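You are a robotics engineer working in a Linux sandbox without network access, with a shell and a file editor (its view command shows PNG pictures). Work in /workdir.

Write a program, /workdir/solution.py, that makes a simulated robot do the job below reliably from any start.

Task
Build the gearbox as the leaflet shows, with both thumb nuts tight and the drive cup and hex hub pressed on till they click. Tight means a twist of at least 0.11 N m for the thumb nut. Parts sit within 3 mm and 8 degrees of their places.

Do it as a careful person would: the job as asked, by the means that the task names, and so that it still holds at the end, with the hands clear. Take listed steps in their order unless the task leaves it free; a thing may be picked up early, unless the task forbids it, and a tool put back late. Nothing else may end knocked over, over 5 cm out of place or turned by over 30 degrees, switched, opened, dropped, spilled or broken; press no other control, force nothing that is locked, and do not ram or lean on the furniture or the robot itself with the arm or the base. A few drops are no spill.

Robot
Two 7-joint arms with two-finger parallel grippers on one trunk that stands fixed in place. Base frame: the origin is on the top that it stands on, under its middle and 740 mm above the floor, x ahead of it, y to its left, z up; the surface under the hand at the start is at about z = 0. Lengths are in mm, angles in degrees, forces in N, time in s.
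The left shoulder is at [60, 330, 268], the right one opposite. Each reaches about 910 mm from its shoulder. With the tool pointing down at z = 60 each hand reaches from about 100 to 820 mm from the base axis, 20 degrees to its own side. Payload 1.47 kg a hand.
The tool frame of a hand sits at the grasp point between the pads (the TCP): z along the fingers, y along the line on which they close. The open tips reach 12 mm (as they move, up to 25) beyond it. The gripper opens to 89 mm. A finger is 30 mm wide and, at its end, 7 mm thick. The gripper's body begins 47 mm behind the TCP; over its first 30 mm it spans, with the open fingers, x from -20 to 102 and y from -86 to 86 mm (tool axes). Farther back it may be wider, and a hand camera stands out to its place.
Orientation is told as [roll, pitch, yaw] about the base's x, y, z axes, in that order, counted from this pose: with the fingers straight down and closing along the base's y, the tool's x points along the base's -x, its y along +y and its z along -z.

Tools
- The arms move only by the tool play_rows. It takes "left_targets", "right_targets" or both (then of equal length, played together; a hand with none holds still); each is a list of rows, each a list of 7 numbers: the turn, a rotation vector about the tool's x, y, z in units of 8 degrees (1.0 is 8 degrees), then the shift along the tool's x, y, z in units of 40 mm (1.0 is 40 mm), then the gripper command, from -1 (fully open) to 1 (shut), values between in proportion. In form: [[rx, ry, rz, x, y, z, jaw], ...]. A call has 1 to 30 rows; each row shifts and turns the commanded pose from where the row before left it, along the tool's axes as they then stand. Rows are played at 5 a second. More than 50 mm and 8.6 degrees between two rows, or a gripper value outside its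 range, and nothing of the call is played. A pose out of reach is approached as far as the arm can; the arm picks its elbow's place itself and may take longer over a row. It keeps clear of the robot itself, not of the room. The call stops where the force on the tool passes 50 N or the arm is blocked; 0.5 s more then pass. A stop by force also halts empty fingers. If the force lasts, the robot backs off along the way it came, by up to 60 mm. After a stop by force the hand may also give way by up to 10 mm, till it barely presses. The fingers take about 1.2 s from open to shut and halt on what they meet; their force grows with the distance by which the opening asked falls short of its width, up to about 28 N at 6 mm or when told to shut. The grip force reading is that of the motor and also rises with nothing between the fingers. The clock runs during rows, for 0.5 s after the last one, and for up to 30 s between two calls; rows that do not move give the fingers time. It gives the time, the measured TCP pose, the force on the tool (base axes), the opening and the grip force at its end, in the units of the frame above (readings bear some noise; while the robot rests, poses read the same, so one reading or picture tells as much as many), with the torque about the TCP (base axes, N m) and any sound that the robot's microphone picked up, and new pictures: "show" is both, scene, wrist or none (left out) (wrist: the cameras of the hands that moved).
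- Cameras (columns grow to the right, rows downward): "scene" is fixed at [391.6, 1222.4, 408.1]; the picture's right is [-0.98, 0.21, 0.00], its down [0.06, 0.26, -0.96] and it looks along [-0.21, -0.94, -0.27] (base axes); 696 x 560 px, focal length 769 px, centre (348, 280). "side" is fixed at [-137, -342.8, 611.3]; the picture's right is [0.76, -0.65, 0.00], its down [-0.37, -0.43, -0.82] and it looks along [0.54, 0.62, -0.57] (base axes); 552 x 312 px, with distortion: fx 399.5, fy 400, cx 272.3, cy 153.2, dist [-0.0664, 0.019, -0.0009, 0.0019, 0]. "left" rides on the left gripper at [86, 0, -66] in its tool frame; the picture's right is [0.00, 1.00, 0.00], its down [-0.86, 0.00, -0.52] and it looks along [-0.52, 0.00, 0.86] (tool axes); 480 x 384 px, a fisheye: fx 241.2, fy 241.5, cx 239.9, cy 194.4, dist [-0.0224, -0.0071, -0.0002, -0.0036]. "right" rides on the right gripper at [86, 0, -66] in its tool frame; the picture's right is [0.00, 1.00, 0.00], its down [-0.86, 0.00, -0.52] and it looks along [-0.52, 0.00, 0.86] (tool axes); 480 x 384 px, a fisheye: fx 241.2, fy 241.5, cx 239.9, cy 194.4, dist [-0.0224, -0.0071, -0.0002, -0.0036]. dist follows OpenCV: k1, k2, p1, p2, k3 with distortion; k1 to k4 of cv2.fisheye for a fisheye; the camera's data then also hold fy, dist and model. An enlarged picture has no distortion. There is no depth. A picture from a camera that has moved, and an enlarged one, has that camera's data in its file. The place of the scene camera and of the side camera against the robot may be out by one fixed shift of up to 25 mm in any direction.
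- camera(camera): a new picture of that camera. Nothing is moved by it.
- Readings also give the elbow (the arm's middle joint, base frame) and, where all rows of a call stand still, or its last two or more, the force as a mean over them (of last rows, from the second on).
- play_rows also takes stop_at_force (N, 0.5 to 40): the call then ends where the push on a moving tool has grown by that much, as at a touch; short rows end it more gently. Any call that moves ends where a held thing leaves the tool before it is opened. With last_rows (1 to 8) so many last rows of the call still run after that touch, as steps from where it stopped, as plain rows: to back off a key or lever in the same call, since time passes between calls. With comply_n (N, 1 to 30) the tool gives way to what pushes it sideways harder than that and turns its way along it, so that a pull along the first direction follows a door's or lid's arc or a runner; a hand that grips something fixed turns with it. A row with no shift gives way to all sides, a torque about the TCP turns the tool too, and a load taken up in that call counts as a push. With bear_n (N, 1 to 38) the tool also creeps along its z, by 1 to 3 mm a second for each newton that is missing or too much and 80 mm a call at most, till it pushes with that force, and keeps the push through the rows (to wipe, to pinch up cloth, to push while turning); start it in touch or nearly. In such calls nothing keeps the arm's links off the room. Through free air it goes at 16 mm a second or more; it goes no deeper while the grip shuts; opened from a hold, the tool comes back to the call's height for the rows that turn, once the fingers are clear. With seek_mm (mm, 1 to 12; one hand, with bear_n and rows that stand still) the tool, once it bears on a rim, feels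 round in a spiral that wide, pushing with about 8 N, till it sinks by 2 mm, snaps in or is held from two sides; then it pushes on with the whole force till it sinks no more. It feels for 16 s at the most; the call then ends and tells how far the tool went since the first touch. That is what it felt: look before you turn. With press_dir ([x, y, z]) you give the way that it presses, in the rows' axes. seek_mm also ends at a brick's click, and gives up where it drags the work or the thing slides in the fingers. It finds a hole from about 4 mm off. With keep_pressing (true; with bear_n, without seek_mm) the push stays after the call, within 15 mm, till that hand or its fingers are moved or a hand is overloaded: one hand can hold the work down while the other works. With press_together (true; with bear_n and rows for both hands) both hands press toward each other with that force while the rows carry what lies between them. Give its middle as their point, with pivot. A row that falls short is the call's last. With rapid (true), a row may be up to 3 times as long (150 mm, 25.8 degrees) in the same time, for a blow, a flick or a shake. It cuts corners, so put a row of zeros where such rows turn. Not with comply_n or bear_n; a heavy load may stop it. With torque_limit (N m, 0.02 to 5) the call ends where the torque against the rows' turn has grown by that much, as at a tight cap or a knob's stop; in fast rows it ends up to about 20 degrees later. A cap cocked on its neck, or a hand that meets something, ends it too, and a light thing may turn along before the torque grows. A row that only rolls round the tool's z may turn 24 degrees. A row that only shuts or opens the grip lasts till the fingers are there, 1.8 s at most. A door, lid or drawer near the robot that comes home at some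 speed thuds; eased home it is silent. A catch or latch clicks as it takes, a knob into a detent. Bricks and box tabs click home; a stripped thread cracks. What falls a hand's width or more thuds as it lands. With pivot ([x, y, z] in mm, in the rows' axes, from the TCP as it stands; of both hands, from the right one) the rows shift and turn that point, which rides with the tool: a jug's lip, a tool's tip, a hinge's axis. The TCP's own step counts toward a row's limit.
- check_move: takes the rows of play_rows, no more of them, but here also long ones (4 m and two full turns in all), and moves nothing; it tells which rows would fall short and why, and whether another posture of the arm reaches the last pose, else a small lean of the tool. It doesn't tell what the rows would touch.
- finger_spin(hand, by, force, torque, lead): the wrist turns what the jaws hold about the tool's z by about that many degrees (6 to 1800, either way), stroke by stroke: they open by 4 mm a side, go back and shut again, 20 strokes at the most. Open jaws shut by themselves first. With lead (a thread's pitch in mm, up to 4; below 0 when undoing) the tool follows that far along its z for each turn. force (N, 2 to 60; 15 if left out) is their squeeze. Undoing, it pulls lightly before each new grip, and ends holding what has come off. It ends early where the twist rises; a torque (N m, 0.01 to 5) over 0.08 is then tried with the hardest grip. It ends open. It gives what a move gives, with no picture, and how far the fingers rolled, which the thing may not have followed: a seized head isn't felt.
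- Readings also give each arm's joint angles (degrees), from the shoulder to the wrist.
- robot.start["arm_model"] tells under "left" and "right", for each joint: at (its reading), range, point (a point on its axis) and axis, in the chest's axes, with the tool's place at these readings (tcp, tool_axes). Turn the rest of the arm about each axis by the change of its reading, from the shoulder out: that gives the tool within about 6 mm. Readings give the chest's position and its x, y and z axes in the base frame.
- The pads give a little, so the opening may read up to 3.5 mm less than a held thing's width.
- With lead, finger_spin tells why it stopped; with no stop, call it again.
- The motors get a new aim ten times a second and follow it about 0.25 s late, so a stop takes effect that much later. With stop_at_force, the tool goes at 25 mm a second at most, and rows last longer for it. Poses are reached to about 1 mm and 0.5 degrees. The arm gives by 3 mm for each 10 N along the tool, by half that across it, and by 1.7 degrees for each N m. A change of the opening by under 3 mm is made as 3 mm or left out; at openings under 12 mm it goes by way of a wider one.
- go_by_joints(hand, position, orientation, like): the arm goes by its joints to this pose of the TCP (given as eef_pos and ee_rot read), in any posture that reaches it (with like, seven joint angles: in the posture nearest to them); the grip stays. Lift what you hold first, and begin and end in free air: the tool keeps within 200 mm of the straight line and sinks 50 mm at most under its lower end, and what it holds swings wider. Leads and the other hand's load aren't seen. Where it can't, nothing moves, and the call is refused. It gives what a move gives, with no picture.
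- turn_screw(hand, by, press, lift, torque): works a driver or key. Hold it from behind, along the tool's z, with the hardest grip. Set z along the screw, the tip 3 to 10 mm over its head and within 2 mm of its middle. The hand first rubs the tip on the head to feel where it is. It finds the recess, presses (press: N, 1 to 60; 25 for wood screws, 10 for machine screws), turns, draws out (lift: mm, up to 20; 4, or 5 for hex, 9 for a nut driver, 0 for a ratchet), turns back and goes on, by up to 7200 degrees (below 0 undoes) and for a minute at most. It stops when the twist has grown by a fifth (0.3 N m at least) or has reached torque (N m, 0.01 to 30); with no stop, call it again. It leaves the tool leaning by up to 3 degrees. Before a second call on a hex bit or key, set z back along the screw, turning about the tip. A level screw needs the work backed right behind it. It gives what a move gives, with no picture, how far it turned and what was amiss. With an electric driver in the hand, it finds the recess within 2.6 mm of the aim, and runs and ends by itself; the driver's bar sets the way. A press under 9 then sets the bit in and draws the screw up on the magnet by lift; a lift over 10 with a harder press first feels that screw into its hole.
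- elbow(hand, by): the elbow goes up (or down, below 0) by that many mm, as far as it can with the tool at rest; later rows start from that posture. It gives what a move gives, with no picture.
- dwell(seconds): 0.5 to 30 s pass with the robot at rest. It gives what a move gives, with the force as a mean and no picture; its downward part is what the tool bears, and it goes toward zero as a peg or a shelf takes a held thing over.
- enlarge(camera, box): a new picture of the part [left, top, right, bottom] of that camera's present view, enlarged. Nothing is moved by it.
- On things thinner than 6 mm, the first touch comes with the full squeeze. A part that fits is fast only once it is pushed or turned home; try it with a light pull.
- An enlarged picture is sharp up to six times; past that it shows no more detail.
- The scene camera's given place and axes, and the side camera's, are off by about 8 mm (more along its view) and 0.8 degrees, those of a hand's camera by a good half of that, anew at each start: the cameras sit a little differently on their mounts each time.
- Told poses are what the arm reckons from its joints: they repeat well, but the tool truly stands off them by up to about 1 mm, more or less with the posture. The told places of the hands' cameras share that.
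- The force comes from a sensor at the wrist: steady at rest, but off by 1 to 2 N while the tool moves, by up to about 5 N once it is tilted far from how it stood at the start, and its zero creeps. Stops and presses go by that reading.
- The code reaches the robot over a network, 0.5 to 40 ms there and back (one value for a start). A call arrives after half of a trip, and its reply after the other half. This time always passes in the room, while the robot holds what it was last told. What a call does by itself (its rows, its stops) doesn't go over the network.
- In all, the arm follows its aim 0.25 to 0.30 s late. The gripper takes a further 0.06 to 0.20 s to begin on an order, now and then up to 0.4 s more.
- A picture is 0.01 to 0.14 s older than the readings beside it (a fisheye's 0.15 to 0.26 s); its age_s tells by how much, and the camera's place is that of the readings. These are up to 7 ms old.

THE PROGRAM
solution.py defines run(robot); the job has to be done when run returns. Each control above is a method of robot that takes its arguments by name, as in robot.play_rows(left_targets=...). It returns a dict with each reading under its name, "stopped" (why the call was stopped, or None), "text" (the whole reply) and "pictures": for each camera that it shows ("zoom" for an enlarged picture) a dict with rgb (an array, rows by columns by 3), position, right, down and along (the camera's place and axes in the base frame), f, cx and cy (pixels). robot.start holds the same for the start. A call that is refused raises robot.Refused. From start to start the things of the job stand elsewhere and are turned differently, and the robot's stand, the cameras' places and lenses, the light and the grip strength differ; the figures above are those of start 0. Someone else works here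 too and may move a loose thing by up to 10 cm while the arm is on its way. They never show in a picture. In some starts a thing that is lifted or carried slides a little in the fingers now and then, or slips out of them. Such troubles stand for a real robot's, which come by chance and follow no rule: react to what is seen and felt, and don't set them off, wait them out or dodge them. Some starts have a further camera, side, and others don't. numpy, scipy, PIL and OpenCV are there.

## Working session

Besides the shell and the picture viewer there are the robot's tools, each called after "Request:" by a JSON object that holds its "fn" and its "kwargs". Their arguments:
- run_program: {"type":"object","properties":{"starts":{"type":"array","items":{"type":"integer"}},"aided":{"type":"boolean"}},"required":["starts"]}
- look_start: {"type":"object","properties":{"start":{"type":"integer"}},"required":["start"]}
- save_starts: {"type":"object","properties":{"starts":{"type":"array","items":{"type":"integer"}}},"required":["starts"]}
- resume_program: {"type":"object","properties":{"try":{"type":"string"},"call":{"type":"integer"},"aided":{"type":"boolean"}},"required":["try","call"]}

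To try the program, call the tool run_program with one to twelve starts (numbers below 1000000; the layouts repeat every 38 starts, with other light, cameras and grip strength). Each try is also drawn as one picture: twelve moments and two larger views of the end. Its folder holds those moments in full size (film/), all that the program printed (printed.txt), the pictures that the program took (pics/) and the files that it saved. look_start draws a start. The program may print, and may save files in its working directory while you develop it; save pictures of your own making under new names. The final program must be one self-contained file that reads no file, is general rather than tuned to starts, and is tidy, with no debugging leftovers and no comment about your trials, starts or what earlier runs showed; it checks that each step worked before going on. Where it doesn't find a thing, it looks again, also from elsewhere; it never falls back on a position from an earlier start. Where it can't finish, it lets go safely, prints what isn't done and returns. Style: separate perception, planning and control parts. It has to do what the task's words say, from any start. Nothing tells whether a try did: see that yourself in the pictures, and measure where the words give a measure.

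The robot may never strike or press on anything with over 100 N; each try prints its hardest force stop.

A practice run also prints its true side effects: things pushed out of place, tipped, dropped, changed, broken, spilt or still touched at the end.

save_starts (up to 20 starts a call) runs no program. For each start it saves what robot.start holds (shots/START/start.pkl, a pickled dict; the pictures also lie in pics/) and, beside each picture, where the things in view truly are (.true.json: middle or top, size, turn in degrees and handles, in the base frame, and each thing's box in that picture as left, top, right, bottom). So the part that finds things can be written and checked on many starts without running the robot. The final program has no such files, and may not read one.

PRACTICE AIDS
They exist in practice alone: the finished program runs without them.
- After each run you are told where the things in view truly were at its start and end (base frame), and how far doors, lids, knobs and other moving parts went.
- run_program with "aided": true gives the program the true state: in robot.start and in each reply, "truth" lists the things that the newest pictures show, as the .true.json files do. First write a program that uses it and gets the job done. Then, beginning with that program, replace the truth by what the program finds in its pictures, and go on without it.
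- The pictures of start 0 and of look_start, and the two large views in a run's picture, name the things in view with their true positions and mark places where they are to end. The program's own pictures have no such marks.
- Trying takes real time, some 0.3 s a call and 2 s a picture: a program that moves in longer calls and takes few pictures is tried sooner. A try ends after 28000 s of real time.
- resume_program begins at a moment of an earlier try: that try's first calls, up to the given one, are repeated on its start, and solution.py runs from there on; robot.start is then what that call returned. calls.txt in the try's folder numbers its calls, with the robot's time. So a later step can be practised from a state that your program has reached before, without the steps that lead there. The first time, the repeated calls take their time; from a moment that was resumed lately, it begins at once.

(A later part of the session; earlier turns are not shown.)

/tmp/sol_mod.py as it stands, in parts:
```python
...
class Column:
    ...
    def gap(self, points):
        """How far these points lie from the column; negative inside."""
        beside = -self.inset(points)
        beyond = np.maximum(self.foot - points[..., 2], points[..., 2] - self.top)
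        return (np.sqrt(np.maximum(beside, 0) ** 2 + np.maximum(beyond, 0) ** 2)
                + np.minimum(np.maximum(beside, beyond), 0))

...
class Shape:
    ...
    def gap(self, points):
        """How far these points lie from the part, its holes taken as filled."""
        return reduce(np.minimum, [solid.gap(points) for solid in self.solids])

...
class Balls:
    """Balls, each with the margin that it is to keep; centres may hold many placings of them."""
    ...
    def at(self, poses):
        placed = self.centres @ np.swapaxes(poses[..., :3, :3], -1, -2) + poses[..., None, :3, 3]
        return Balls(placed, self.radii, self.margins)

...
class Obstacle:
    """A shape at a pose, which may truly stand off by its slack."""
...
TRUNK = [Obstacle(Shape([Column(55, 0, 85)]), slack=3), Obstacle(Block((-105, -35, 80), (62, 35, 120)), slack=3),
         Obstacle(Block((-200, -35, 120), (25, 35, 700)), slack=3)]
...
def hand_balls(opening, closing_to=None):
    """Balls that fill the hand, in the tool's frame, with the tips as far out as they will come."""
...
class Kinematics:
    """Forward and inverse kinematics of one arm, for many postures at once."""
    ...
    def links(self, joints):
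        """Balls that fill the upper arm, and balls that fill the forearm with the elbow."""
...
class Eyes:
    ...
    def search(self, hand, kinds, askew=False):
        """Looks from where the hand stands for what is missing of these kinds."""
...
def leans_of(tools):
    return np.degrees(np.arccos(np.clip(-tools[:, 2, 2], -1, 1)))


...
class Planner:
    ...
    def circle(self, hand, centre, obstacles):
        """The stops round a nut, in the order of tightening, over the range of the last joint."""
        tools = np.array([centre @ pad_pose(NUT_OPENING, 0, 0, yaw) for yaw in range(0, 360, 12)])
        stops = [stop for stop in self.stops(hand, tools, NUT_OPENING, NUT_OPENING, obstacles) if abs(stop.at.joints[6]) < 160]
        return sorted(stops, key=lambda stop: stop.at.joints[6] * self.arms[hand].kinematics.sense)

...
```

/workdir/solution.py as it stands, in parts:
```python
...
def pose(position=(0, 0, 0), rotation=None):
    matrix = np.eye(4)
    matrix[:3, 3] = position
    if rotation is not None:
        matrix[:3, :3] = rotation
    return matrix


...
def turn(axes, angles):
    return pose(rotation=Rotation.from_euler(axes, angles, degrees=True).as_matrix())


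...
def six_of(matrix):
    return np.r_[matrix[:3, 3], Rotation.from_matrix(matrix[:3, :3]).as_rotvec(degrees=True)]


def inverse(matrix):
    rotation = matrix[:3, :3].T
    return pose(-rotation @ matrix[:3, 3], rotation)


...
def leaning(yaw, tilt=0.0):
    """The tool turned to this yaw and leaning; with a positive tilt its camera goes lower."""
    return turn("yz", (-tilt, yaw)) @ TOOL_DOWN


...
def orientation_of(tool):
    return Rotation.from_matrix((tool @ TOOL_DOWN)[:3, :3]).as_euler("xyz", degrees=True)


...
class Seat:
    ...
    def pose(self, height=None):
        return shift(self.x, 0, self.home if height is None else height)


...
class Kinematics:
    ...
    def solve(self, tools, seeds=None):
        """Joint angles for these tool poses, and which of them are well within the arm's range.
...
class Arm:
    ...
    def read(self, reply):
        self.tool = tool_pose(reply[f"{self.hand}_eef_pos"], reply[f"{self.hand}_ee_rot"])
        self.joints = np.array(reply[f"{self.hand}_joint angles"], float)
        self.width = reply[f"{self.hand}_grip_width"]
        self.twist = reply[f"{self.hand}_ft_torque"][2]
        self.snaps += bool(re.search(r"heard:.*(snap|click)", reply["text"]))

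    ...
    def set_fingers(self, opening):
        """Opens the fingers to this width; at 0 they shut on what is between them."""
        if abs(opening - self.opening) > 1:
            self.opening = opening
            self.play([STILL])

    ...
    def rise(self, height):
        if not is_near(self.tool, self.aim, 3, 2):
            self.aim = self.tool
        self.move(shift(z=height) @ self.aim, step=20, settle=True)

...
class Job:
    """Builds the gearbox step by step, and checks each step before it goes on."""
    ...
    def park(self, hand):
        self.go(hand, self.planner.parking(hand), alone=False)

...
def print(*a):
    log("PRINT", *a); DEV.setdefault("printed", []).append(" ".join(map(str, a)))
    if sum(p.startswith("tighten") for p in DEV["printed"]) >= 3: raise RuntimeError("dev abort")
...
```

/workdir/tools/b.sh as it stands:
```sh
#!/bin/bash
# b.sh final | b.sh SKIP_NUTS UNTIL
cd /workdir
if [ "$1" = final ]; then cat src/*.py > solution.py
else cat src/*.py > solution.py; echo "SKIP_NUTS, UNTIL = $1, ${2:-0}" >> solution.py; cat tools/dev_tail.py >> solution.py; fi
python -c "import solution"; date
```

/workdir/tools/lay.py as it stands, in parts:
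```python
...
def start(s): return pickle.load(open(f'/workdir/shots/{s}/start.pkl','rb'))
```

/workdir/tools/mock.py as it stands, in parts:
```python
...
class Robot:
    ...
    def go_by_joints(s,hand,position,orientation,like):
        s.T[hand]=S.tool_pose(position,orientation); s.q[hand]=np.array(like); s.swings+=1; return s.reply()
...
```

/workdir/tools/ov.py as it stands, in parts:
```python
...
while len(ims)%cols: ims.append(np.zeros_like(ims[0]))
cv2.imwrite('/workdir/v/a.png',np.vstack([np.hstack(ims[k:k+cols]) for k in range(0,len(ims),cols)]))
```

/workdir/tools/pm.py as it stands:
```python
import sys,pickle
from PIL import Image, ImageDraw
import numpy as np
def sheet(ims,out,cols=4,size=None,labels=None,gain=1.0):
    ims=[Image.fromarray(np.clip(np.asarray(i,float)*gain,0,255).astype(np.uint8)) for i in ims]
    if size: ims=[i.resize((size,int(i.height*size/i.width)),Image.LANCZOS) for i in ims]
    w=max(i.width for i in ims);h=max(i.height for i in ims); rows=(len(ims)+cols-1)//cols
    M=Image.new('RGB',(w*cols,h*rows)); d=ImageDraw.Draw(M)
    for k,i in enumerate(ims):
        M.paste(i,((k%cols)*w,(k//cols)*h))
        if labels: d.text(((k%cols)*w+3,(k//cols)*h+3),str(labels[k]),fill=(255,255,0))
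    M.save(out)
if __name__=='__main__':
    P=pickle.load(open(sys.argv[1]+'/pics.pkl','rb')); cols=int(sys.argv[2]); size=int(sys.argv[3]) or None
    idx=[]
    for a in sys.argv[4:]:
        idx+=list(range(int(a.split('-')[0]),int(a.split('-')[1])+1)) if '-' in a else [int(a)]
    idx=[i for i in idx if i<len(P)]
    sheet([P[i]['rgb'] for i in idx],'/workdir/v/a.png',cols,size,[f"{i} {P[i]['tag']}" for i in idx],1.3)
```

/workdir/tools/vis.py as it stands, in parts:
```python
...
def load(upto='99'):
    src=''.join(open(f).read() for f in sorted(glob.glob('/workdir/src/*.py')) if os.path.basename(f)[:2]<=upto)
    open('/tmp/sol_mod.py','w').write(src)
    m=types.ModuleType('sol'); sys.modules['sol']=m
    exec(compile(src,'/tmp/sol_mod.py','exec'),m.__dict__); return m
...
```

```bash
cd /workdir; tail -45 runs/026_start16/solution.py; head -c 900 runs/026_start16/log.txt; sed -n 1,60p tools/mock.py | cut -c1-220
```

```text
def run(robot):
    Job(robot).run()

def run(robot):
    np.set_printoptions(suppress=True, precision=0)
    f = open("log.txt", "w")
    J = Job(robot); arm = J.arms["right"]; K = arm.kinematics; L = J.arms["left"]
    arm.rise(370 - arm.tool[2, 3]); L.rise(100); J.bench.span = (-300, 600); J.park("left"); arm.set_fingers(34)
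    def gaps(q, T):
        b = hand_balls(34).at(T[None]); up, fore = K.links(q[None]); lu, lf = L.kinematics.links(L.joints[None])
        out = {}
        for n, o in dict(puck=TRUNK[0], brk=TRUNK[1], pole=TRUNK[2], stand=L.kinematics.stand, lup=Obstacle(lu), lfore=Obstacle(lf)).items():
            for m, bb in dict(h=b, f=fore).items():
                g = o.gap(bb.centres, np.inf)[0] - bb.radii
                if g.min() < 90: out[n + "-" + m] = f"{g.min():.0f}@{g.argmin()}"
        return out
    def to(T):
        q = K.solve(T[None])[0][0]
        r = robot.go_by_joints(hand="right", position=T[:3, 3].tolist(), orientation=orientation_of(T).tolist(), like=q.tolist())
        arm.read(r); arm.aim = T
        return q, r
    f.write(f"left {L.joints}\n")
    for centre, bearing, far, yaw, tilt in [((60, 330), -52, 230, -90, 0), ((60, 330), -25, 230, -90, 0), ((60, 330), -70, 230, -90, 0), ((60, 330), -52, 230, 120, -30),
                                 ((0, 0), 25, 170, 180, 0), ((0, 0), 55, 220, 180, 0), ((0, 0), -20, 170, 160, 0), ((0, 0), -77, 190, 180, 0), ((0, 0), -77, 190, -90, 0)]:
        way = np.array([np.cos(np.radians(bearing)), np.sin(np.radians(bearing)), 0])
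        P = lambda r: pose(np.r_[centre, 118] + r * way) @ leaning(yaw, tilt)
        last = None
        try: to(shift(330, 0, 200) @ leaning(yaw))
        except robot.Refused: pass
        for r in range(far, 50, -12):
            try:
                q = K.solve(P(r)[None])[0][0]
                g = gaps(q, P(r))
                if min([float(v.split("@")[0]) for v in g.values()] + [99]) < 2: f.write("   own model stops\n"); break
                q, rep = to(P(r)); last = r
                if rep["stopped"]: f.write(rep["stopped"] + "\n"); break
            except robot.Refused as e:
                break
        f.write(f"{centre} b{bearing} yaw{yaw} t{tilt}: ok {last} refused {r} {g}\n")
        if last:
            for name, moves in (("in", [-10 * way] * 8), ("down", [np.array([0, 0, -15.0])] * 6)):
                rows = [[0, 0, 0, *(P(last)[:3, :3].T @ m / 40).tolist(), 0.23] for m in moves]
                t = robot.check_move(right_targets=rows)["text"]
                f.write(f"      {name}: {t[:260]}\n")
        f.flush()
left [-61. -29.   1. 124.   0.  85.  -0.]
(60, 330) b-52 yaw-90 t0: ok 182 refused 170 {'pole-f': '41@3', 'stand-h': '23@62', 'lup-h': '18@62', 'lup-f': '71@0'}
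      in: right hand would fall short: row 1, 2, 3, 4, 5, 6, 7, 8 (row 1: the arm would meet the other arm; short by 9.0 mm and 0.0 degrees; no clear posture reaches the last pose from here)
      down: every row is in reach
(60, 330) b-25 yaw-90 t0: ok 194 refused 182 {'pole-f': '53@5', 'stand-h': '52@58', 'stand-f': '84@0', 'lup-h': '30@61', 'lup-f': '69@0'}
      in: right hand would fall short: row 1, 2, 3, 4, 5, 6, 7, 8 (row 1: the arm would meet the other arm; short by 8.0 mm and 0.0 degrees; no clear posture reaches the last pose from here)
      down: every row is in reach
(60, 330) b-70 yaw-90 t0: ok 194 refused 182 {'pole-f': '22@2', 'stand-h': '11@62', 'lup-h': '8@62', 'lup-f': '81@0'}
      in: right hand would fall s"""Offline check of the planner: a kinematic robot and all-knowing eyes."""
import sys,time; sys.path.insert(0,'/workdir/tools')
from vis import *; from lay import *
S=load(); np.set_printoptions(suppress=True,precision=1,linewidth=200)
N={'gearbox base':S.BASE,'gearbox cover':S.COVER,'input gear':S.INPUT,'cluster gear':S.CLUSTER,'output gear':S.OUTPUT,'thumb nut':S.NUT,'drive cup':S.CUP,'hex hub':S.HUB,'skate bearing':S.BEARING,'bearing rack':S.BEARING
def truth(s):
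    T=layout(s); out=[]; L=[]
    for t in T:
        k=N.get(t['name'])
        if t['name']=='leaflet': L.append(S.shift(t['centre'][0]-96,t['centre'][1])@S.turn('xz',(90,t['yaw']+90)))
        if not k: continue
        yaw=t['yaw']
        if t['tilt']>5: yaw=np.random.uniform(0,360)
        tilt=min(k.rests,key=lambda r:abs(r-t['tilt']))
        P=k.resting(tilt,yaw,(0,0,t['foot_top_z'][0])); m=S.apply(P,k.shape.middle)
        out.append(S.Thing(k,S.shift(*(np.array(t['centre'][:2])-m[:2]))@P))
    B=[t for t in out if t.kind is S.BEARING]
    if not any(t.kind is S.BEARING_RACK for t in out) and len(B)==6:
        y=[t['yaw'] for t in T if t['name']=='skate bearing'][0]; out.append(S.Thing(S.BEARING_RACK,S.shift(*np.mean([b.pose[:2,3] for b in B],0))@S.turn('z',y)))
    if not L:
        ys=[t.pose[1,3] for t in out]; y=(min(ys)+max(ys))/2; x=max(525,0)
        for dy in (0,60,-60,130,-130):
            P=S.shift(x,y+dy)@S.turn('xz',(90,0))
            if min(S.Obstacle(S.LEAFLET,P).gap(S.apply(t.pose,t.kind.shape.hull),999).min() for t in out)>15: break
        L=[P]
    return out,L
class Robot:
    class Refused(Exception): pass
    def __init__(s,n):
        s.start=start(n); s.K={h:S.Kinematics(s.start['arm_model'][h],np.array(s.start['chest position'])) for h in S.HANDS}
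        s.q={h:np.array(s.start[h+'_joint angles']) for h in S.HANDS}; s.T={h:S.tool_pose(s.start[h+'_eef_pos'],s.start[h+'_ee_rot']) for h in S.HANDS}
        s.w={h:88.8 for h in S.HANDS}; s.want={h:0 for h in S.HANDS}; s.n=0; s.tw=0; s.swings=0
    def reply(s):
        r={'stopped':None,'text':'heard: snap'}; s.n+=1
        for h in S.HANDS: r.update({h+'_eef_pos':s.T[h][:3,3].copy(),h+'_ee_rot':S.orientation_of(s.T[h]),h+'_joint angles':s.q[h].copy(),h+'_grip_width':s.w[h],h+'_ft_torque':[0,0,0]})
        return r
    def camera(s,camera): return s.start
    def dwell(s,seconds): return s.reply()
    def go_by_joints(s,hand,position,orientation,like):
        s.T[hand]=S.tool_pose(position,orientation); s.q[hand]=np.array(like); s.swings+=1; return s.reply()
    def play_rows(s,left_targets=None,right_targets=None,**k):
        h='left' if left_targets else 'right'
        for r in left_targets or right_targets:
            assert np.linalg.norm(r[3:6])*40<=50 and (np.linalg.norm(r[:3])*8<=8.6 or abs(r[2])*8<=24 and abs(r[0])+abs(r[1])<1e-6),r
            s.T[h]=s.T[h]@S.nudge(np.r_[np.array(r[3:6])*40,np.array(r[:3])*8]); s.w[h]=max((1-r[6])*44.4,s.want[h] if r[6]==1 else 0)
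        q,ok=s.K[h].solve(s.T[h][None],s.q[h][None]); s.q[h]=q[0]
        if not ok[0]: print('   !! rows end out of range',h,q[0])
        return s.reply()
def make(n,things=None,verbose=False):
    R=Robot(n); J=S.Job(R); W,L=truth(n); log=[]
    if things: things(W)
    E=J.eyes; B=J.bench
    def search(hand,kinds,askew=False):
        for t in list(W):
            if t.kind in kinds and B.missing(t.kind): B.things.append(t); W.remove(t)
    E.search=search; E.find_leaflets=lambda h:B.leaflets.__setitem__(slice(None),L)
    E.check=E.check_rack=lambda h,t:None; E.sight_base=lambda h:1; E.calibrate=lambda h,s:E.corrections.__setitem__(h,np.eye(4))
    E.check_load=lambda h:J.arms[h].tool@S.inverse(J.arms[h].load.hold.tool)
    E.seated_height=lambda h,seat:{S.NUT:43,S.CUP:44.6,S.HUB:44.6}.get(seat.kind,seat.home)
    c=J.close_on
```

```bash
cd /workdir; tools/b.sh final; cat >> solution.py <<'EOF'

def run(robot):
    import pickle, time
    np.set_printoptions(suppress=True, precision=0)
    J = Job(robot); R = J.arms["right"]; L = J.arms["left"]
    R.rise(370 - R.tool[2, 3]); L.rise(100); J.bench.span = (-300, 600); J.park("right")
    L.set_fingers(34); R.set_fingers(34)
    rng = np.random.default_rng(1); out = []
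    def to(arm, T):
        q, ok = arm.kinematics.solve(T[None])
        if not ok[0]: return False
        r = robot.go_by_joints(hand=arm.hand, position=T[:3, 3].tolist(), orientation=orientation_of(T).tolist(), like=q[0].tolist())
        arm.read(r); arm.aim = T
        return not r["stopped"]
    for arm, other, n in ((L, R, 70), (R, L, 50)):
        J.park(other.hand)
        t0 = time.time()
        for k in range(n):
            bearing = rng.uniform(-105, -5) if arm is L else rng.uniform(-85, -15)
            way = np.array([np.cos(np.radians(bearing)), np.sin(np.radians(bearing)), 0])
            lean = rng.choice([0, 15, 30, 30, 45, 45, 60])
            toward = (bearing + 180 if arm is L else 100) + rng.uniform(-50, 50)
            rot = (leaning(toward + 180, lean) if rng.random() < 0.5 else leaning(toward, -lean)) if lean else leaning(rng.uniform(0, 360))
            if rot[:2, 2] @ [np.cos(np.radians(toward)), np.sin(np.radians(toward))] < -1e-6: rot = turn("z", 180) @ rot
            P = lambda r, z: pose(np.r_[60, 330, z] + r * way) @ rot
            try:
                if not to(arm, P(270, 230)): continue
            except robot.Refused: continue
            for r in (70, 85, 100, 115, 130, 150, 170, 190, 210):
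                tools = [arm.aim, P(270, 44)] + [P(x, 44) for x in np.arange(260, 55, -10)] if r == 70 else [arm.aim, P(r, 230)] + [P(r, z) for z in np.arange(220, 5, -10)]
                st = [six_of(inverse(a) @ b) for a, b in itertools.pairwise(tools)]
                rows = [[*(s[3:] / 8), *(s[:3] / 40), 0.23] for s in st]
                t = robot.check_move(**{arm.hand + "_targets": np.array(rows).tolist()})["text"]
                out.append(dict(hand=arm.hand, q=arm.joints.copy(), oq=other.joints.copy(), otool=other.tool.copy(), tools=tools, text=t))
            if time.time() - t0 > 500: break
    pickle.dump(out, open("probe.pkl", "wb")); print(len(out))
EOF
python -c "import solution"
```

```text
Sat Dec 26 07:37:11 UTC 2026
```

Request:
{"fn": "run_program", "kwargs": {"starts": [16], "aided": true}}

```text
start 16: the program crashed; ended at 7 s after 6 calls; force stops 1, the hardest at 50 N; side effects: none; picture: runs/028_start16/film.png
truly, at the start (base frame, mm): gearbox base middle [322.0, 470.0, 27.0], turned 90.0 degrees; skate bearing middle [162.0, 555.0, 17.0], turned -90.0 degrees; skate bearing middle [163.0, 513.0, 17.0], turned -90.0 degrees; skate bearing middle [163.0, 471.0, 17.0], turned -90.0 degrees; skate bearing middle [204.0, 555.0, 17.0], turned -90.0 degrees; skate bearing middle [205.0, 513.0, 17.0], turned -90.0 degrees; skate bearing middle [205.0, 471.0, 17.0], turned -90.0 degrees; input gear middle [403.0, 124.0, 28.0], turned 39.0 degrees; cluster gear middle [237.0, 365.0, 21.0], turned -84.0 degrees; output gear middle [63.0, 180.0, 28.0], turned -105.0 degrees; gearbox cover middle [378.0, 300.0, 16.0], turned 75.0 degrees; thumb nut middle [455.0, 56.0, 7.0], turned 128.0 degrees; thumb nut middle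 [274.0, 277.0, 7.0], turned -11.0 degrees; drive cup middle [139.0, 404.0, 8.0], turned -145.0 degrees; hex hub middle [406.0, 32.0, 8.0], turned -67.0 degrees; short spring middle [265.0, 780.0, 9.0], turned -90.0 degrees
truly, at the end (base frame, mm): gearbox base middle [322.0, 470.0, 27.0], turned 90.0 degrees; skate bearing middle [162.0, 555.0, 17.0], turned -90.0 degrees; skate bearing middle [163.0, 513.0, 17.0], turned -90.0 degrees; skate bearing middle [163.0, 471.0, 17.0], turned -90.0 degrees; skate bearing middle [204.0, 555.0, 17.0], turned -90.0 degrees; skate bearing middle [205.0, 513.0, 17.0], turned -90.0 degrees; skate bearing middle [205.0, 471.0, 17.0], turned -90.0 degrees; input gear middle [403.0, 124.0, 28.0], turned 39.0 degrees; cluster gear middle [237.0, 365.0, 21.0], turned -84.0 degrees; output gear middle [63.0, 180.0, 28.0], turned -105.0 degrees; gearbox cover middle [378.0, 300.0, 16.0], turned 75.0 degrees; thumb nut middle [455.0, 56.0, 7.0], turned 128.0 degrees; thumb nut middle [274.0, 277.0, 7.0], turned -11.0 degrees; drive cup middle [139.0, 404.0, 8.0], turned -145.0 degrees; hex hub middle [406.0, 32.0, 8.0], turned -67.0 degrees; filament spool middle [584.0, -332.0, 96.0], turned 50.0 degrees
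Traceback (most recent call last):
  File "solution.py", line 2574, in run
    R.rise(370 - R.tool[2, 3]); L.rise(100); J.bench.span = (-300, 600); J.park("right")
                                                                         ~~~~~~^^^^^^^^^
  File "solution.py", line 2183, in park
    self.go(hand, self.planner.parking(hand), alone=False)
    ~~~~~~~^^^^^^^^^^^^^^^^^^^^^^^^^^^^^^^^^^^^^^^^^^^^^^^
  File "solution.py", line 2180, in go
    self.arms[hand].follow(route)
    ~~~~~~~~~~~~~~~~~~~~~~^^^^^^^
  File "solution.py", line 2078, in follow
    self.swing(posture)
    ~~~~~~~~~~^^^^^^^^^
  File "solution.py", line 2085, in swing
    self.call(self.robot.go_by_joints, hand=self.hand, position=tool[:3, 3].tolist(),
    ~~~~~~~~~^^^^^^^^^^^^^^^^^^^^^^^^^^^^^^^^^^^^^^^^^^^^^^^^^^^^^^^^^^^^^^^^^^^^^^^^
  File "solution.py", line 2036, in call
    raise Balked(stopped, self.hand, self.tool)
<run_path>.Balked: stopped (right hand): the force on the tool passed its limit at 50 N (the readings are from after the stop); the commanded pose is now the measured one
```

```bash
cd /workdir; sed -i 's/J.bench.span = (-300, 600); J.park("right")/J.bench.span = (30, 560); J.park("right")/' solution.py; python -c "import solution"
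```

```text
(no output)
```

Request:
{"fn": "run_program", "kwargs": {"starts": [16], "aided": true}}

```text
start 16: the program ran to its end; ended at 431 s after 1062 calls; force stops 0; side effects: none; picture: runs/029_start16/film.png
truly, at the start (base frame, mm): gearbox base middle [322.0, 470.0, 27.0], turned 90.0 degrees; skate bearing middle [162.0, 555.0, 17.0], turned -90.0 degrees; skate bearing middle [163.0, 513.0, 17.0], turned -90.0 degrees; skate bearing middle [163.0, 471.0, 17.0], turned -90.0 degrees; skate bearing middle [204.0, 555.0, 17.0], turned -90.0 degrees; skate bearing middle [205.0, 513.0, 17.0], turned -90.0 degrees; skate bearing middle [205.0, 471.0, 17.0], turned -90.0 degrees; input gear middle [403.0, 124.0, 28.0], turned 39.0 degrees; cluster gear middle [237.0, 365.0, 21.0], turned -84.0 degrees; output gear middle [63.0, 180.0, 28.0], turned -105.0 degrees; gearbox cover middle [378.0, 300.0, 16.0], turned 75.0 degrees; thumb nut middle [455.0, 56.0, 7.0], turned 128.0 degrees; thumb nut middle [274.0, 277.0, 7.0], turned -11.0 degrees; drive cup middle [139.0, 404.0, 8.0], turned -145.0 degrees; hex hub middle [406.0, 32.0, 8.0], turned -67.0 degrees; short spring middle [265.0, 780.0, 9.0], turned -90.0 degrees
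truly, at the end (base frame, mm): gearbox base middle [322.0, 470.0, 27.0], turned 90.0 degrees; skate bearing middle [162.0, 555.0, 17.0], turned -90.0 degrees; skate bearing middle [163.0, 513.0, 17.0], turned -90.0 degrees; skate bearing middle [163.0, 471.0, 17.0], turned -90.0 degrees; skate bearing middle [204.0, 555.0, 17.0], turned -90.0 degrees; skate bearing middle [205.0, 513.0, 17.0], turned -90.0 degrees; skate bearing middle [205.0, 471.0, 17.0], turned -90.0 degrees; input gear middle [403.0, 124.0, 28.0], turned 39.0 degrees; cluster gear middle [237.0, 365.0, 21.0], turned -84.0 degrees; output gear middle [63.0, 180.0, 28.0], turned -105.0 degrees; gearbox cover middle [378.0, 300.0, 16.0], turned 75.0 degrees; thumb nut middle [455.0, 56.0, 7.0], turned 128.0 degrees; thumb nut middle [274.0, 277.0, 7.0], turned -11.0 degrees; drive cup middle [139.0, 404.0, 8.0], turned -145.0 degrees; hex hub middle [406.0, 32.0, 8.0], turned -67.0 degrees; gear rack middle [245.0, 145.0, 6.0], turned -90.0 degrees
936
```

```bash
cd /workdir; cat > /tmp/pr.py <<'EOF'
import sys,pickle,re; sys.path.insert(0,'/workdir/tools')
from vis import *
S=load(); np.set_printoptions(suppress=True,precision=0,linewidth=200)
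D=pickle.load(open('/workdir/runs/029_start16/probe.pkl','rb'))
from collections import Counter
c=Counter()
for d in D:
    m=re.search(r'\(row (\d+): ([^;]*)',d['text']); d['row']=int(m.group(1)) if m else None; d['why']=m.group(2) if m else None
    c[d['hand'],d['why']]+=1
st=start(16); K={h:S.Kinematics(st['arm_model'][h],np.array(st['chest position'])) for h in S.HANDS}
if __name__=='__main__':
  print(c)
  for d in D[:9]+D[-9:]: print(d['text'][:260])
EOF
python /tmp/pr.py
```

```text
Traceback (most recent call last):
  File "/tmp/pr.py", line 10, in <module>
    st=start(16); K={h:S.Kinematics(st['arm_model'][h],np.array(st['chest position'])) for h in S.HANDS}
       ^^^^^
NameError: name 'start' is not defined
```

```bash
cd /workdir; sed -i 's/from vis import \*/from vis import *; from lay import */' /tmp/pr.py; grep -n "def start" -A4 tools/*.py | head; python /tmp/pr.py
```

```text
tools/lay.py:8:def start(s): return pickle.load(open(f'/workdir/shots/{s}/start.pkl','rb'))
Counter({('left', None): 275, ('right', 'the arm would meet the other arm'): 257, ('left', "the arm would meet the robot's body"): 234, ('right', None): 99, ('left', 'joint 2, 4 at its end (1 is at the shoulder)'): 31, ('right', "the arm would meet the robot's body"): 31, ('left', 'joint 4, 7 at its end (1 is at the shoulder)'): 4, ('left', 'joint 4 at its end (1 is at the shoulder)'): 3, ('left', 'joint 1 at its end (1 is at the shoulder)'): 1, ('left', 'joint 1, 2 at its end (1 is at the shoulder)'): 1})
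left hand would fall short: row 18, 19, 20, 21, 22 (row 18: the arm would meet the robot's body; short by 13.0 mm and 0.0 degrees; no clear posture reaches the last pose from here)
left hand would fall short: row 1, 2, 3, 4, 5, 6, 7, 8, 9, 10, 11, 12, 13, 14, 15, 16, 17, 18, 19, 20, 21, 22, 23 (row 1: the arm would meet the robot's body; short by 13.0 mm and 0.0 degrees; no clear posture reaches the last pose from here; it does with the 
left hand would fall short: row 2, 3, 4, 5, 6, 7, 8, 9, 10, 11, 12, 13, 14, 15, 16, 17, 18, 19, 20, 21, 22, 23 (row 2: the arm would meet the robot's body; short by 6.0 mm and 0.0 degrees; another posture of the arm reaches the last pose)
every row is in reach
every row is in reach
every row is in reach
every row is in reach
every row is in reach
every row is in reach
right hand would fall short: row 17, 18, 19, 20, 21, 22 (row 17: the arm would meet the robot's body; short by 9.0 mm and 0.0 degrees; no clear posture reaches the last pose from here)
right hand would fall short: row 1, 2, 3, 4, 5, 6, 7, 8, 9, 10, 11, 12, 13, 14, 15, 16, 17, 18, 19, 20, 21, 22, 23 (row 1: the arm would meet the other arm; short by 79.0 mm and 0.0 degrees; no clear posture reaches the last pose from here; it does with the to
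right hand would fall short: row 1, 2, 3, 4, 5, 6, 7, 8, 9, 10, 11, 12, 13, 14, 15, 16, 17, 18, 19, 20, 21, 22, 23 (row 1: the arm would meet the other arm; short by 65.0 mm and 0.0 degrees; another posture of the arm reaches the last pose)
right hand would fall short: row 1, 2, 3, 4, 5, 6, 15, 16, 17, 18, 19, 20, 21, 22, 23 (row 1: the arm would meet the other arm; short by 50.0 mm and 0.0 degrees; another posture of the arm reaches the last pose)
right hand would fall short: row 1, 2, 3, 4 (row 1: the arm would meet the other arm; short by 35.0 mm and 0.0 degrees; another posture of the arm reaches the last pose)
right hand would fall short: row 1, 2 (row 1: the arm would meet the other arm; short by 15.0 mm and 0.0 degrees; another posture of the arm reaches the last pose)
every row is in reach
every row is in reach
every row is in reach
```

```bash
cd /workdir; cat > /tmp/pr2.py <<'EOF'
exec(open('/tmp/pr.py').read().split("if __name__")[0])
HB=S.hand_balls(34); print(len(HB.radii)); 
def samples(hand):
    """(tool, joints, bad, d)"""
    out=[]
    for d in D:
        if d['hand']!=hand: continue
        m=re.search(r'fall short: row ([\d, ]+)',d['text']); bad=set(map(int,m.group(1).replace(',',' ').split())) if m else set()
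        T=np.array(d['tools'][1:]); q=d['q']; Q=[]
        Q,ok=K[hand].solve(T,[q]*len(T))
        first=min(bad) if bad else 99
        for k in range(len(T)):
            if k+1<first: out.append((T[k],Q[k],ok[k],0,d))
            elif k+1==first and 'meet' in d['why'] and k>0: out.append((T[k],Q[k],ok[k],1,d))
    return out
import os
SM={h:samples(h) for h in S.HANDS}; pickle.dump(SM,open('/tmp/sm.pkl','wb'))
for h in S.HANDS: print(h,len(SM[h]),sum(s[3] for s in SM[h]),sum(s[3] and s[2] for s in SM[h]))
k=K['left']
for T,q,ok,bad,d in [s for s in SM['left'] if s[3] and s[2]][:60]:
    b=HB.at(T[None]); up,fore=k.links(q[None]); o={}
    for n,ob in dict(stand=k.stand,up=S.Obstacle(up),puck=S.TRUNK[0],brk=S.TRUNK[1],pole=S.TRUNK[2]).items():
        for m,bb in dict(h=b,f=fore).items():
            if n=='up' and m=='f': bb=S.Balls(fore.centres[:,:2],fore.radii[:2],None)
            g=ob.gap(bb.centres,np.inf)[0]-bb.radii
            if g.min()<50: o[n+'-'+m]=f"{g.min():.0f}@{g.argmin()}"
    r=np.hypot(*(T[:2,3]-(60,330)))
    print(f"r{r:.0f} z{T[2,3]:.0f} lean{S.leans_of(T[None])[0]:.0f} xz{T[2,0]:.1f}",q,re.search(r'short by ([\d.]+)',d['text']).group(1),o)
EOF
python /tmp/pr2.py
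```

```text
69
left 8563 133 113
right 2958 47 44
r100 z44 lean45 xz0.7 [ 25. -12.  54. 167.  -1.  64. 166.] 13.0 {'stand-h': '-3@62', 'up-h': '19@62', 'up-f': '46@1'}
r100 z220 lean45 xz0.7 [ 67. -37.  10. 154.  -7. 106. 163.] 6.0 {'stand-h': '-4@34', 'up-h': '-16@34'}
r90 z44 lean60 xz0.9 [136.  19. -53. 155.  11.  75. 166.] 9.0 {'stand-h': '11@33', 'up-h': '29@62', 'puck-h': '50@67', 'brk-h': '17@67', 'pole-h': '44@67', 'pole-f': '12@0'}
r85 z210 lean60 xz0.9 [ 125.  -28.  -44.  150.   -7.  111. -165.] 8.0 {'stand-h': '-12@33', 'up-h': '-20@33', 'pole-h': '42@68', 'pole-f': '49@0'}
r100 z10 lean60 xz0.9 [129.  29. -44. 151.  17.  71. 161.] 10.0 {'stand-h': '6@33', 'puck-h': '30@67', 'brk-h': '8@67', 'brk-f': '20@0', 'pole-h': '44@67', 'pole-f': '-12@2'}
r130 z50 lean60 xz0.9 [128.  21. -46. 147.   9.  79. 166.] 10.0 {'puck-h': '42@61', 'brk-h': '15@66', 'pole-h': '48@66', 'pole-f': '-2@2'}
r150 z60 lean60 xz0.9 [124.  21. -44. 143.   7.  82. 167.] 10.0 {'puck-h': '40@61', 'brk-h': '12@61', 'pole-h': '44@61', 'pole-f': '-2@2'}
r170 z50 lean60 xz0.9 [124.  27. -44. 139.  10.  83. 164.] 10.0 {'puck-h': '31@61', 'brk-h': '8@61', 'pole-h': '44@61', 'pole-f': '-25@3'}
r100 z44 lean45 xz0.7 [ 54. -12.  42. 169.  -7.  63. 166.] 10.0 {'stand-h': '-0@62', 'up-h': '21@62', 'up-f': '37@1', 'pole-h': '-3@68', 'pole-f': '36@0'}
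r100 z220 lean45 xz0.7 [ 93. -39.   2. 155. -11. 107. 164.] 5.0 {'stand-h': '-4@34', 'up-h': '-16@58', 'pole-h': '-3@68', 'pole-f': '36@0'}
r110 z44 lean30 xz0.5 [ 40. -25.  24. 174.   7.  59. 166.] 9.0 {'stand-h': '-13@62', 'stand-f': '19@1', 'up-h': '15@62', 'up-f': '7@0'}
r100 z200 lean30 xz0.5 [ 39. -54.  19. 160.   4. 100. 158.] 5.0 {'stand-h': '-32@62', 'up-h': '-53@62'}
r115 z110 lean30 xz0.5 [ 43. -39.  19. 169.   5.  78. 164.] 5.0 {'stand-h': '-17@62', 'stand-f': '41@1', 'up-h': '-32@62', 'up-f': '33@1'}
r110 z44 lean30 xz0.5 [ 81. -25.  19. 175.   2.  58. 166.] 6.0 {'stand-h': '-12@62', 'stand-f': '16@1', 'up-h': '17@62', 'up-f': '4@0', 'pole-h': '21@68'}
r100 z190 lean30 xz0.5 [ 93. -51.   4. 162.  -3.  98. 167.] 9.0 {'stand-h': '-29@62', 'up-h': '-55@62', 'pole-h': '30@68'}
r115 z100 lean30 xz0.5 [ 87. -37.  11. 171.  -1.  75. 166.] 11.0 {'stand-h': '-14@62', 'stand-f': '34@1', 'up-h': '-23@62', 'up-f': '26@1', 'pole-h': '16@68'}
r100 z220 lean30 xz0.5 [  51.  -56.   -2.  160.   10.  104. -158.] 4.0 {'stand-h': '-13@62', 'up-h': '-26@27'}
r100 z44 lean30 xz-0.5 [ 29. -26.   2. 176.   2.  60.   1.] 5.0 {'stand-h': '17@65', 'stand-f': '11@1', 'up-h': '36@65', 'up-f': '-0@0'}
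r100 z100 lean30 xz-0.5 [ 29. -40.   2. 172.   2.  77.   1.] 9.0 {'stand-h': '16@65', 'stand-f': '28@1', 'up-h': '1@65', 'up-f': '18@0'}
r110 z44 lean60 xz0.9 [ -24.   18.   46.  153.   -2.   74. -166.] 6.0 {'stand-h': '25@3', 'up-h': '42@62'}
r100 z210 lean60 xz0.9 [  49.  -21.  -25.  149.    5.  108. -166.] 6.0 {'stand-h': '-3@3', 'up-h': '-14@3'}
r115 z80 lean60 xz0.9 [ -44.   13.   66.  152.    0.   81. -166.] 10.0 {'stand-h': '30@3', 'up-h': '25@62'}
r100 z44 lean30 xz-0.5 [ 10. -26.   2. 176.   2.  60.  -0.] 6.0 {'stand-h': '17@65', 'stand-f': '11@1', 'up-h': '36@65', 'up-f': '0@0'}
r100 z100 lean30 xz-0.5 [ 10. -40.   2. 172.   2.  77.  -0.] 10.0 {'stand-h': '16@65', 'stand-f': '28@1', 'up-h': '1@65', 'up-f': '18@0'}
r110 z44 lean45 xz0.7 [  84.  -11.  -61.  165.    2.   64. -166.] 6.0 {'stand-h': '7@62', 'up-h': '25@62'}
r100 z220 lean45 xz0.7 [  30.  -37.   -6.  154.    7.  106. -166.] 4.0 {'stand-h': '-4@3', 'up-h': '-16@3'}
r115 z90 lean45 xz0.7 [  51.  -17.  -27.  163.    4.   76. -166.] 5.0 {'stand-h': '11@62', 'up-h': '-2@62'}
r110 z44 lean45 xz-0.7 [ 41.  -5.   2. 164. -10.  65.  -5.] 9.0 {'stand-h': '25@1'}
r100 z170 lean45 xz-0.7 [ 43. -31.   2. 159.  -7.  97. -10.] 8.0 {'stand-h': '-3@1', 'up-h': '7@65'}
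r115 z90 lean45 xz-0.7 [ 41. -15.   2. 162.  -9.  77.  -7.] 10.0 {'stand-h': '30@1', 'up-h': '42@65'}
r110 z44 lean45 xz-0.7 [ -3.  -6.   1. 165.  12.  65.   6.] 10.0 {'stand-h': '24@32'}
r100 z220 lean45 xz-0.7 [ -6. -37.   1. 154.  10. 107.  11.] 4.0 {'stand-h': '-4@32', 'up-h': '-16@32'}
r115 z90 lean45 xz-0.7 [ -3. -16.   1. 163.  11.  77.   8.] 13.0 {'stand-h': '29@32', 'up-h': '40@65'}
r210 z220 lean60 xz0.9 [ 98.  -5.   6. 134. -21. 107. 161.] 10.0 {'pole-h': '-62@67', 'pole-f': '-95@0'}
r100 z44 lean30 xz-0.5 [ 46. -27.  -2. 177.  -7.  60.  -5.] 7.0 {'stand-h': '17@65', 'stand-f': '7@1', 'up-h': '36@65', 'up-f': '-4@0'}
r100 z100 lean30 xz-0.5 [ 46. -41.  -2. 173.  -6.  78.  -7.] 10.0 {'stand-h': '15@65', 'stand-f': '25@1', 'up-h': '0@65', 'up-f': '15@0'}
r110 z44 lean45 xz0.7 [  85.  -11.  -64.  164.   -0.   65. -166.] 6.0 {'stand-h': '6@62', 'up-h': '25@62'}
r100 z220 lean45 xz0.7 [  28.  -36.   -6.  153.    6.  106. -167.] 4.0 {'stand-h': '-4@62', 'up-h': '-15@3'}
r115 z90 lean45 xz0.7 [  52.  -17.  -30.  162.    2.   76. -166.] 8.0 {'stand-h': '11@62', 'up-h': '-2@62'}
r100 z220 lean30 xz0.5 [ 69. -56.   3. 160.  -9. 104. 157.] 9.0 {'stand-h': '-13@62', 'up-h': '-26@62'}
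r110 z44 lean60 xz0.9 [ -61.   16.   46.  155.    2.   73. -166.] 11.0 {'stand-h': '22@1', 'up-h': '41@62'}
r100 z210 lean60 xz0.9 [   2.  -21.  -16.  151.    8.  108. -166.] 6.0 {'stand-h': '-5@3', 'up-h': '-15@3'}
r115 z90 lean60 xz0.9 [ -93.   10.   79.  154.    5.   82. -166.] 11.0 {'stand-h': '28@3', 'up-h': '19@62'}
r100 z44 lean45 xz-0.7 [ 64.  -6.   0. 166.   8.  65.   4.] 5.0 {'stand-h': '16@32'}
r100 z200 lean45 xz-0.7 [ 62. -34.   0. 155.   7. 103.   8.] 9.0 {'stand-h': '-2@32', 'up-h': '-1@32'}
r110 z44 lean30 xz-0.5 [  6. -25.   1. 176.  10.  59.   9.] 6.0 {'stand-h': '23@32', 'stand-f': '12@1', 'up-h': '42@65', 'up-f': '1@0'}
r100 z180 lean30 xz-0.5 [  3. -52.   1. 164.   7.  97.  13.] 4.0 {'stand-h': '-1@32', 'up-h': '-16@65'}
r115 z100 lean30 xz-0.5 [  5. -38.   1. 172.   9.  75.  12.] 6.0 {'stand-h': '30@65', 'stand-f': '31@1', 'up-h': '13@65', 'up-f': '23@0'}
r100 z220 lean30 xz0.5 [ 80. -54.   4. 159.  -7. 104. 160.] 9.0 {'stand-h': '-19@62', 'up-h': '-31@62'}
r115 z50 lean30 xz0.5 [ 78. -27.   4. 176. -10.  60. 166.] 10.0 {'stand-h': '-4@62', 'stand-f': '12@1', 'up-h': '20@62', 'up-f': '2@0', 'pole-h': '46@68'}
r115 z180 lean0 xz0.0 [ 69. -91.  -1. 175.  -1.  96.  44.] 12.0 {'stand-h': '-5@65', 'stand-f': '35@0', 'up-h': '-37@65', 'up-f': '3@0'}
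r110 z44 lean45 xz0.7 [  89.  -27.  -87.  162.  -22.   70. -154.] 6.0 {'stand-h': '4@62', 'up-h': '23@62'}
r100 z44 lean60 xz0.9 [143.  17. -49. 155.   2.  73. 166.] 8.0 {'stand-h': '14@34', 'up-h': '35@62', 'puck-h': '21@67', 'brk-h': '-12@67', 'pole-h': '-22@68', 'pole-f': '-29@0'}
r100 z210 lean60 xz0.9 [ 69. -21.  23. 150.  -6. 108. 166.] 9.0 {'stand-h': '-4@34', 'up-h': '-14@34', 'pole-h': '-22@68', 'pole-f': '-29@0'}
r170 z20 lean30 xz-0.5 [ 89.  -5.   1. 164. -10.  50.  -7.] 10.0 {'puck-h': '-2@62', 'brk-h': '13@63', 'pole-h': '-16@68', 'pole-f': '20@0'}
r190 z30 lean30 xz-0.5 [ 88.  -4.   1. 160. -10.  53.  -8.] 6.0 {'puck-h': '-10@62', 'brk-h': '-9@63', 'pole-h': '-14@68', 'pole-f': '4@0'}
r210 z30 lean30 xz-0.5 [ 88.  -1.   1. 156. -10.  54.  -8.] 10.0 {'puck-h': '-14@62', 'brk-h': '-8@63', 'pole-h': '-11@68', 'pole-f': '-8@0'}
r100 z44 lean60 xz-0.9 [ 64.  12.   2. 154.   6.  75.   2.] 5.0 {'stand-h': '17@32'}
r100 z90 lean60 xz-0.9 [ 64.   2.   2. 154.   6.  84.   3.] 7.0 {'stand-h': '17@32'}
r115 z200 lean15 xz0.3 [  48.  -68.   -0.  166.    5.   96. -158.] 8.0 {'stand-h': '-21@62', 'up-h': '-50@62'}
```

```bash
cd /workdir; cat > /tmp/pr3.py <<'EOF'
exec(open('/tmp/pr.py').read().split("if __name__")[0])
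SM=pickle.load(open('/tmp/sm.pkl','rb')); HB=S.hand_balls(34)
for i in (24,25,26,27,28,29,30,62,63,64,65,66,67,68): print(i,HB.centres[i],HB.radii[i],end='; ')
print()
k=K['left']; L=[s for s in SM['left'] if s[2]]
T=np.array([s[0] for s in L]); Q=np.array([s[1] for s in L]); bad=np.array([s[3] for s in L])>0
b=HB.at(T); up,fore=k.links(Q)
tr=np.min([np.minimum((o.gap(b.centres,np.inf)-b.radii).min(1),(o.gap(fore.centres,np.inf)-fore.radii).min(1)) for o in S.TRUNK],0)
keep=tr>10
print('trunk-caused',(bad&~keep).sum(),'ok with trunk gap<10',(~bad&~keep).sum())
rad=np.hypot(b.centres[...,0]-60,b.centres[...,1]-330)-b.radii
fing=np.r_[0:26,31:57]
f=rad[:,fing].min(1); zf=b.centres[np.arange(len(T)),fing[rad[:,fing].argmin(1)],2]
rest=np.array([26,27,28,29,30,57,58,59,60,61,65,66,67,68]); g=rad[:,rest].min(1); zg=b.centres[np.arange(len(T)),rest[rad[:,rest].argmin(1)],2]
import matplotlib; matplotlib.use('Agg'); import matplotlib.pyplot as P
fig,a=P.subplots(1,3,figsize=(15,6))
for ax,(x,y) in zip(a,((f,zf),(g,zg),(f,g))):
    ax.plot(x[keep&~bad],y[keep&~bad],'g.',ms=3); ax.plot(x[keep&bad],y[keep&bad],'rx'); ax.set_xlim(40,130); ax.grid()
a[2].set_ylim(40,150)
P.tight_layout(); P.savefig('/workdir/v/a.png',dpi=80)
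EOF
python /tmp/pr3.py
```

```text
24 [ 4. 26.  2.] 4.0; 25 [ 4. 26. -8.] 4.0; 26 [  0.  29. -28.] 17.0; 27 [  0.  48. -45.] 20.0; 28 [  0.  22. -72.] 30.0; 29 [   0.   16. -105.] 38.0; 30 [   0.   16. -135.] 38.0; 62 [ 92.   0. -68.] 22.0; 63 [ 70.   0. -95.] 10.0; 64 [  50.    0. -120.] 10.0; 65 [-46.   0. -95.] 24.0; 66 [   0.    0. -170.] 45.0; 67 [   0.    0. -210.] 45.0; 68 [   0.    0. -247.] 45.0; 
trunk-caused 18 ok with trunk gap<10 1108Traceback (most recent call last):
  File "/tmp/pr3.py", line 15, in <module>
    import matplotlib; matplotlib.use('Agg'); import matplotlib.pyplot as P
    ^^^^^^^^^^^^^^^^^
ModuleNotFoundError: No module named 'matplotlib'
```

```bash
cd /workdir; python - <<'EOF'
s=open('/tmp/pr3.py').read().split("import matplotlib;")[0]
s+='''
def plot(panels,W=450,H=480):
    ims=[]
    for x,y,(x0,x1),(y0,y1),m,name in panels:
        im=np.full((H,W,3),255,np.uint8); X=lambda v:int((v-x0)/(x1-x0)*W); Y=lambda v:int(H-(v-y0)/(y1-y0)*H)
        for v in range(int(x0),int(x1),10): cv2.line(im,(X(v),0),(X(v),H),(220,)*3); cv2.putText(im,str(v),(X(v),H-3),0,.35,(0,0,0))
        for v in range(int(y0),int(y1),10 if y1-y0<200 else 50): cv2.line(im,(0,Y(v)),(W,Y(v)),(220,)*3); cv2.putText(im,str(v),(0,Y(v)),0,.35,(0,0,0))
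        for u,v,c in zip(x[m],y[m],bad[m]):
            if not c: cv2.circle(im,(X(u),Y(v)),1,(0,160,0),-1)
        for u,v,c in zip(x[m],y[m],bad[m]):
            if c: cv2.circle(im,(X(u),Y(v)),3,(0,0,255),1)
        cv2.putText(im,name,(60,14),0,.5,(0,0,0)); ims.append(im)
    cv2.imwrite('/workdir/v/a.png',np.hstack(ims))
'''
open('/tmp/pr3.py','w').write(s)
open('/tmp/pr4.py','w').write("exec(open('/tmp/pr3.py').read())\nplot([(f,zf,(40,130),(0,300),keep,'finger radial vs z'),(g,zg,(40,140),(0,400),keep,'body radial vs z'),(f,g,(40,130),(40,150),keep,'finger vs body')])")
EOF
python /tmp/pr4.py >/dev/null
```

```text
(no output)
```

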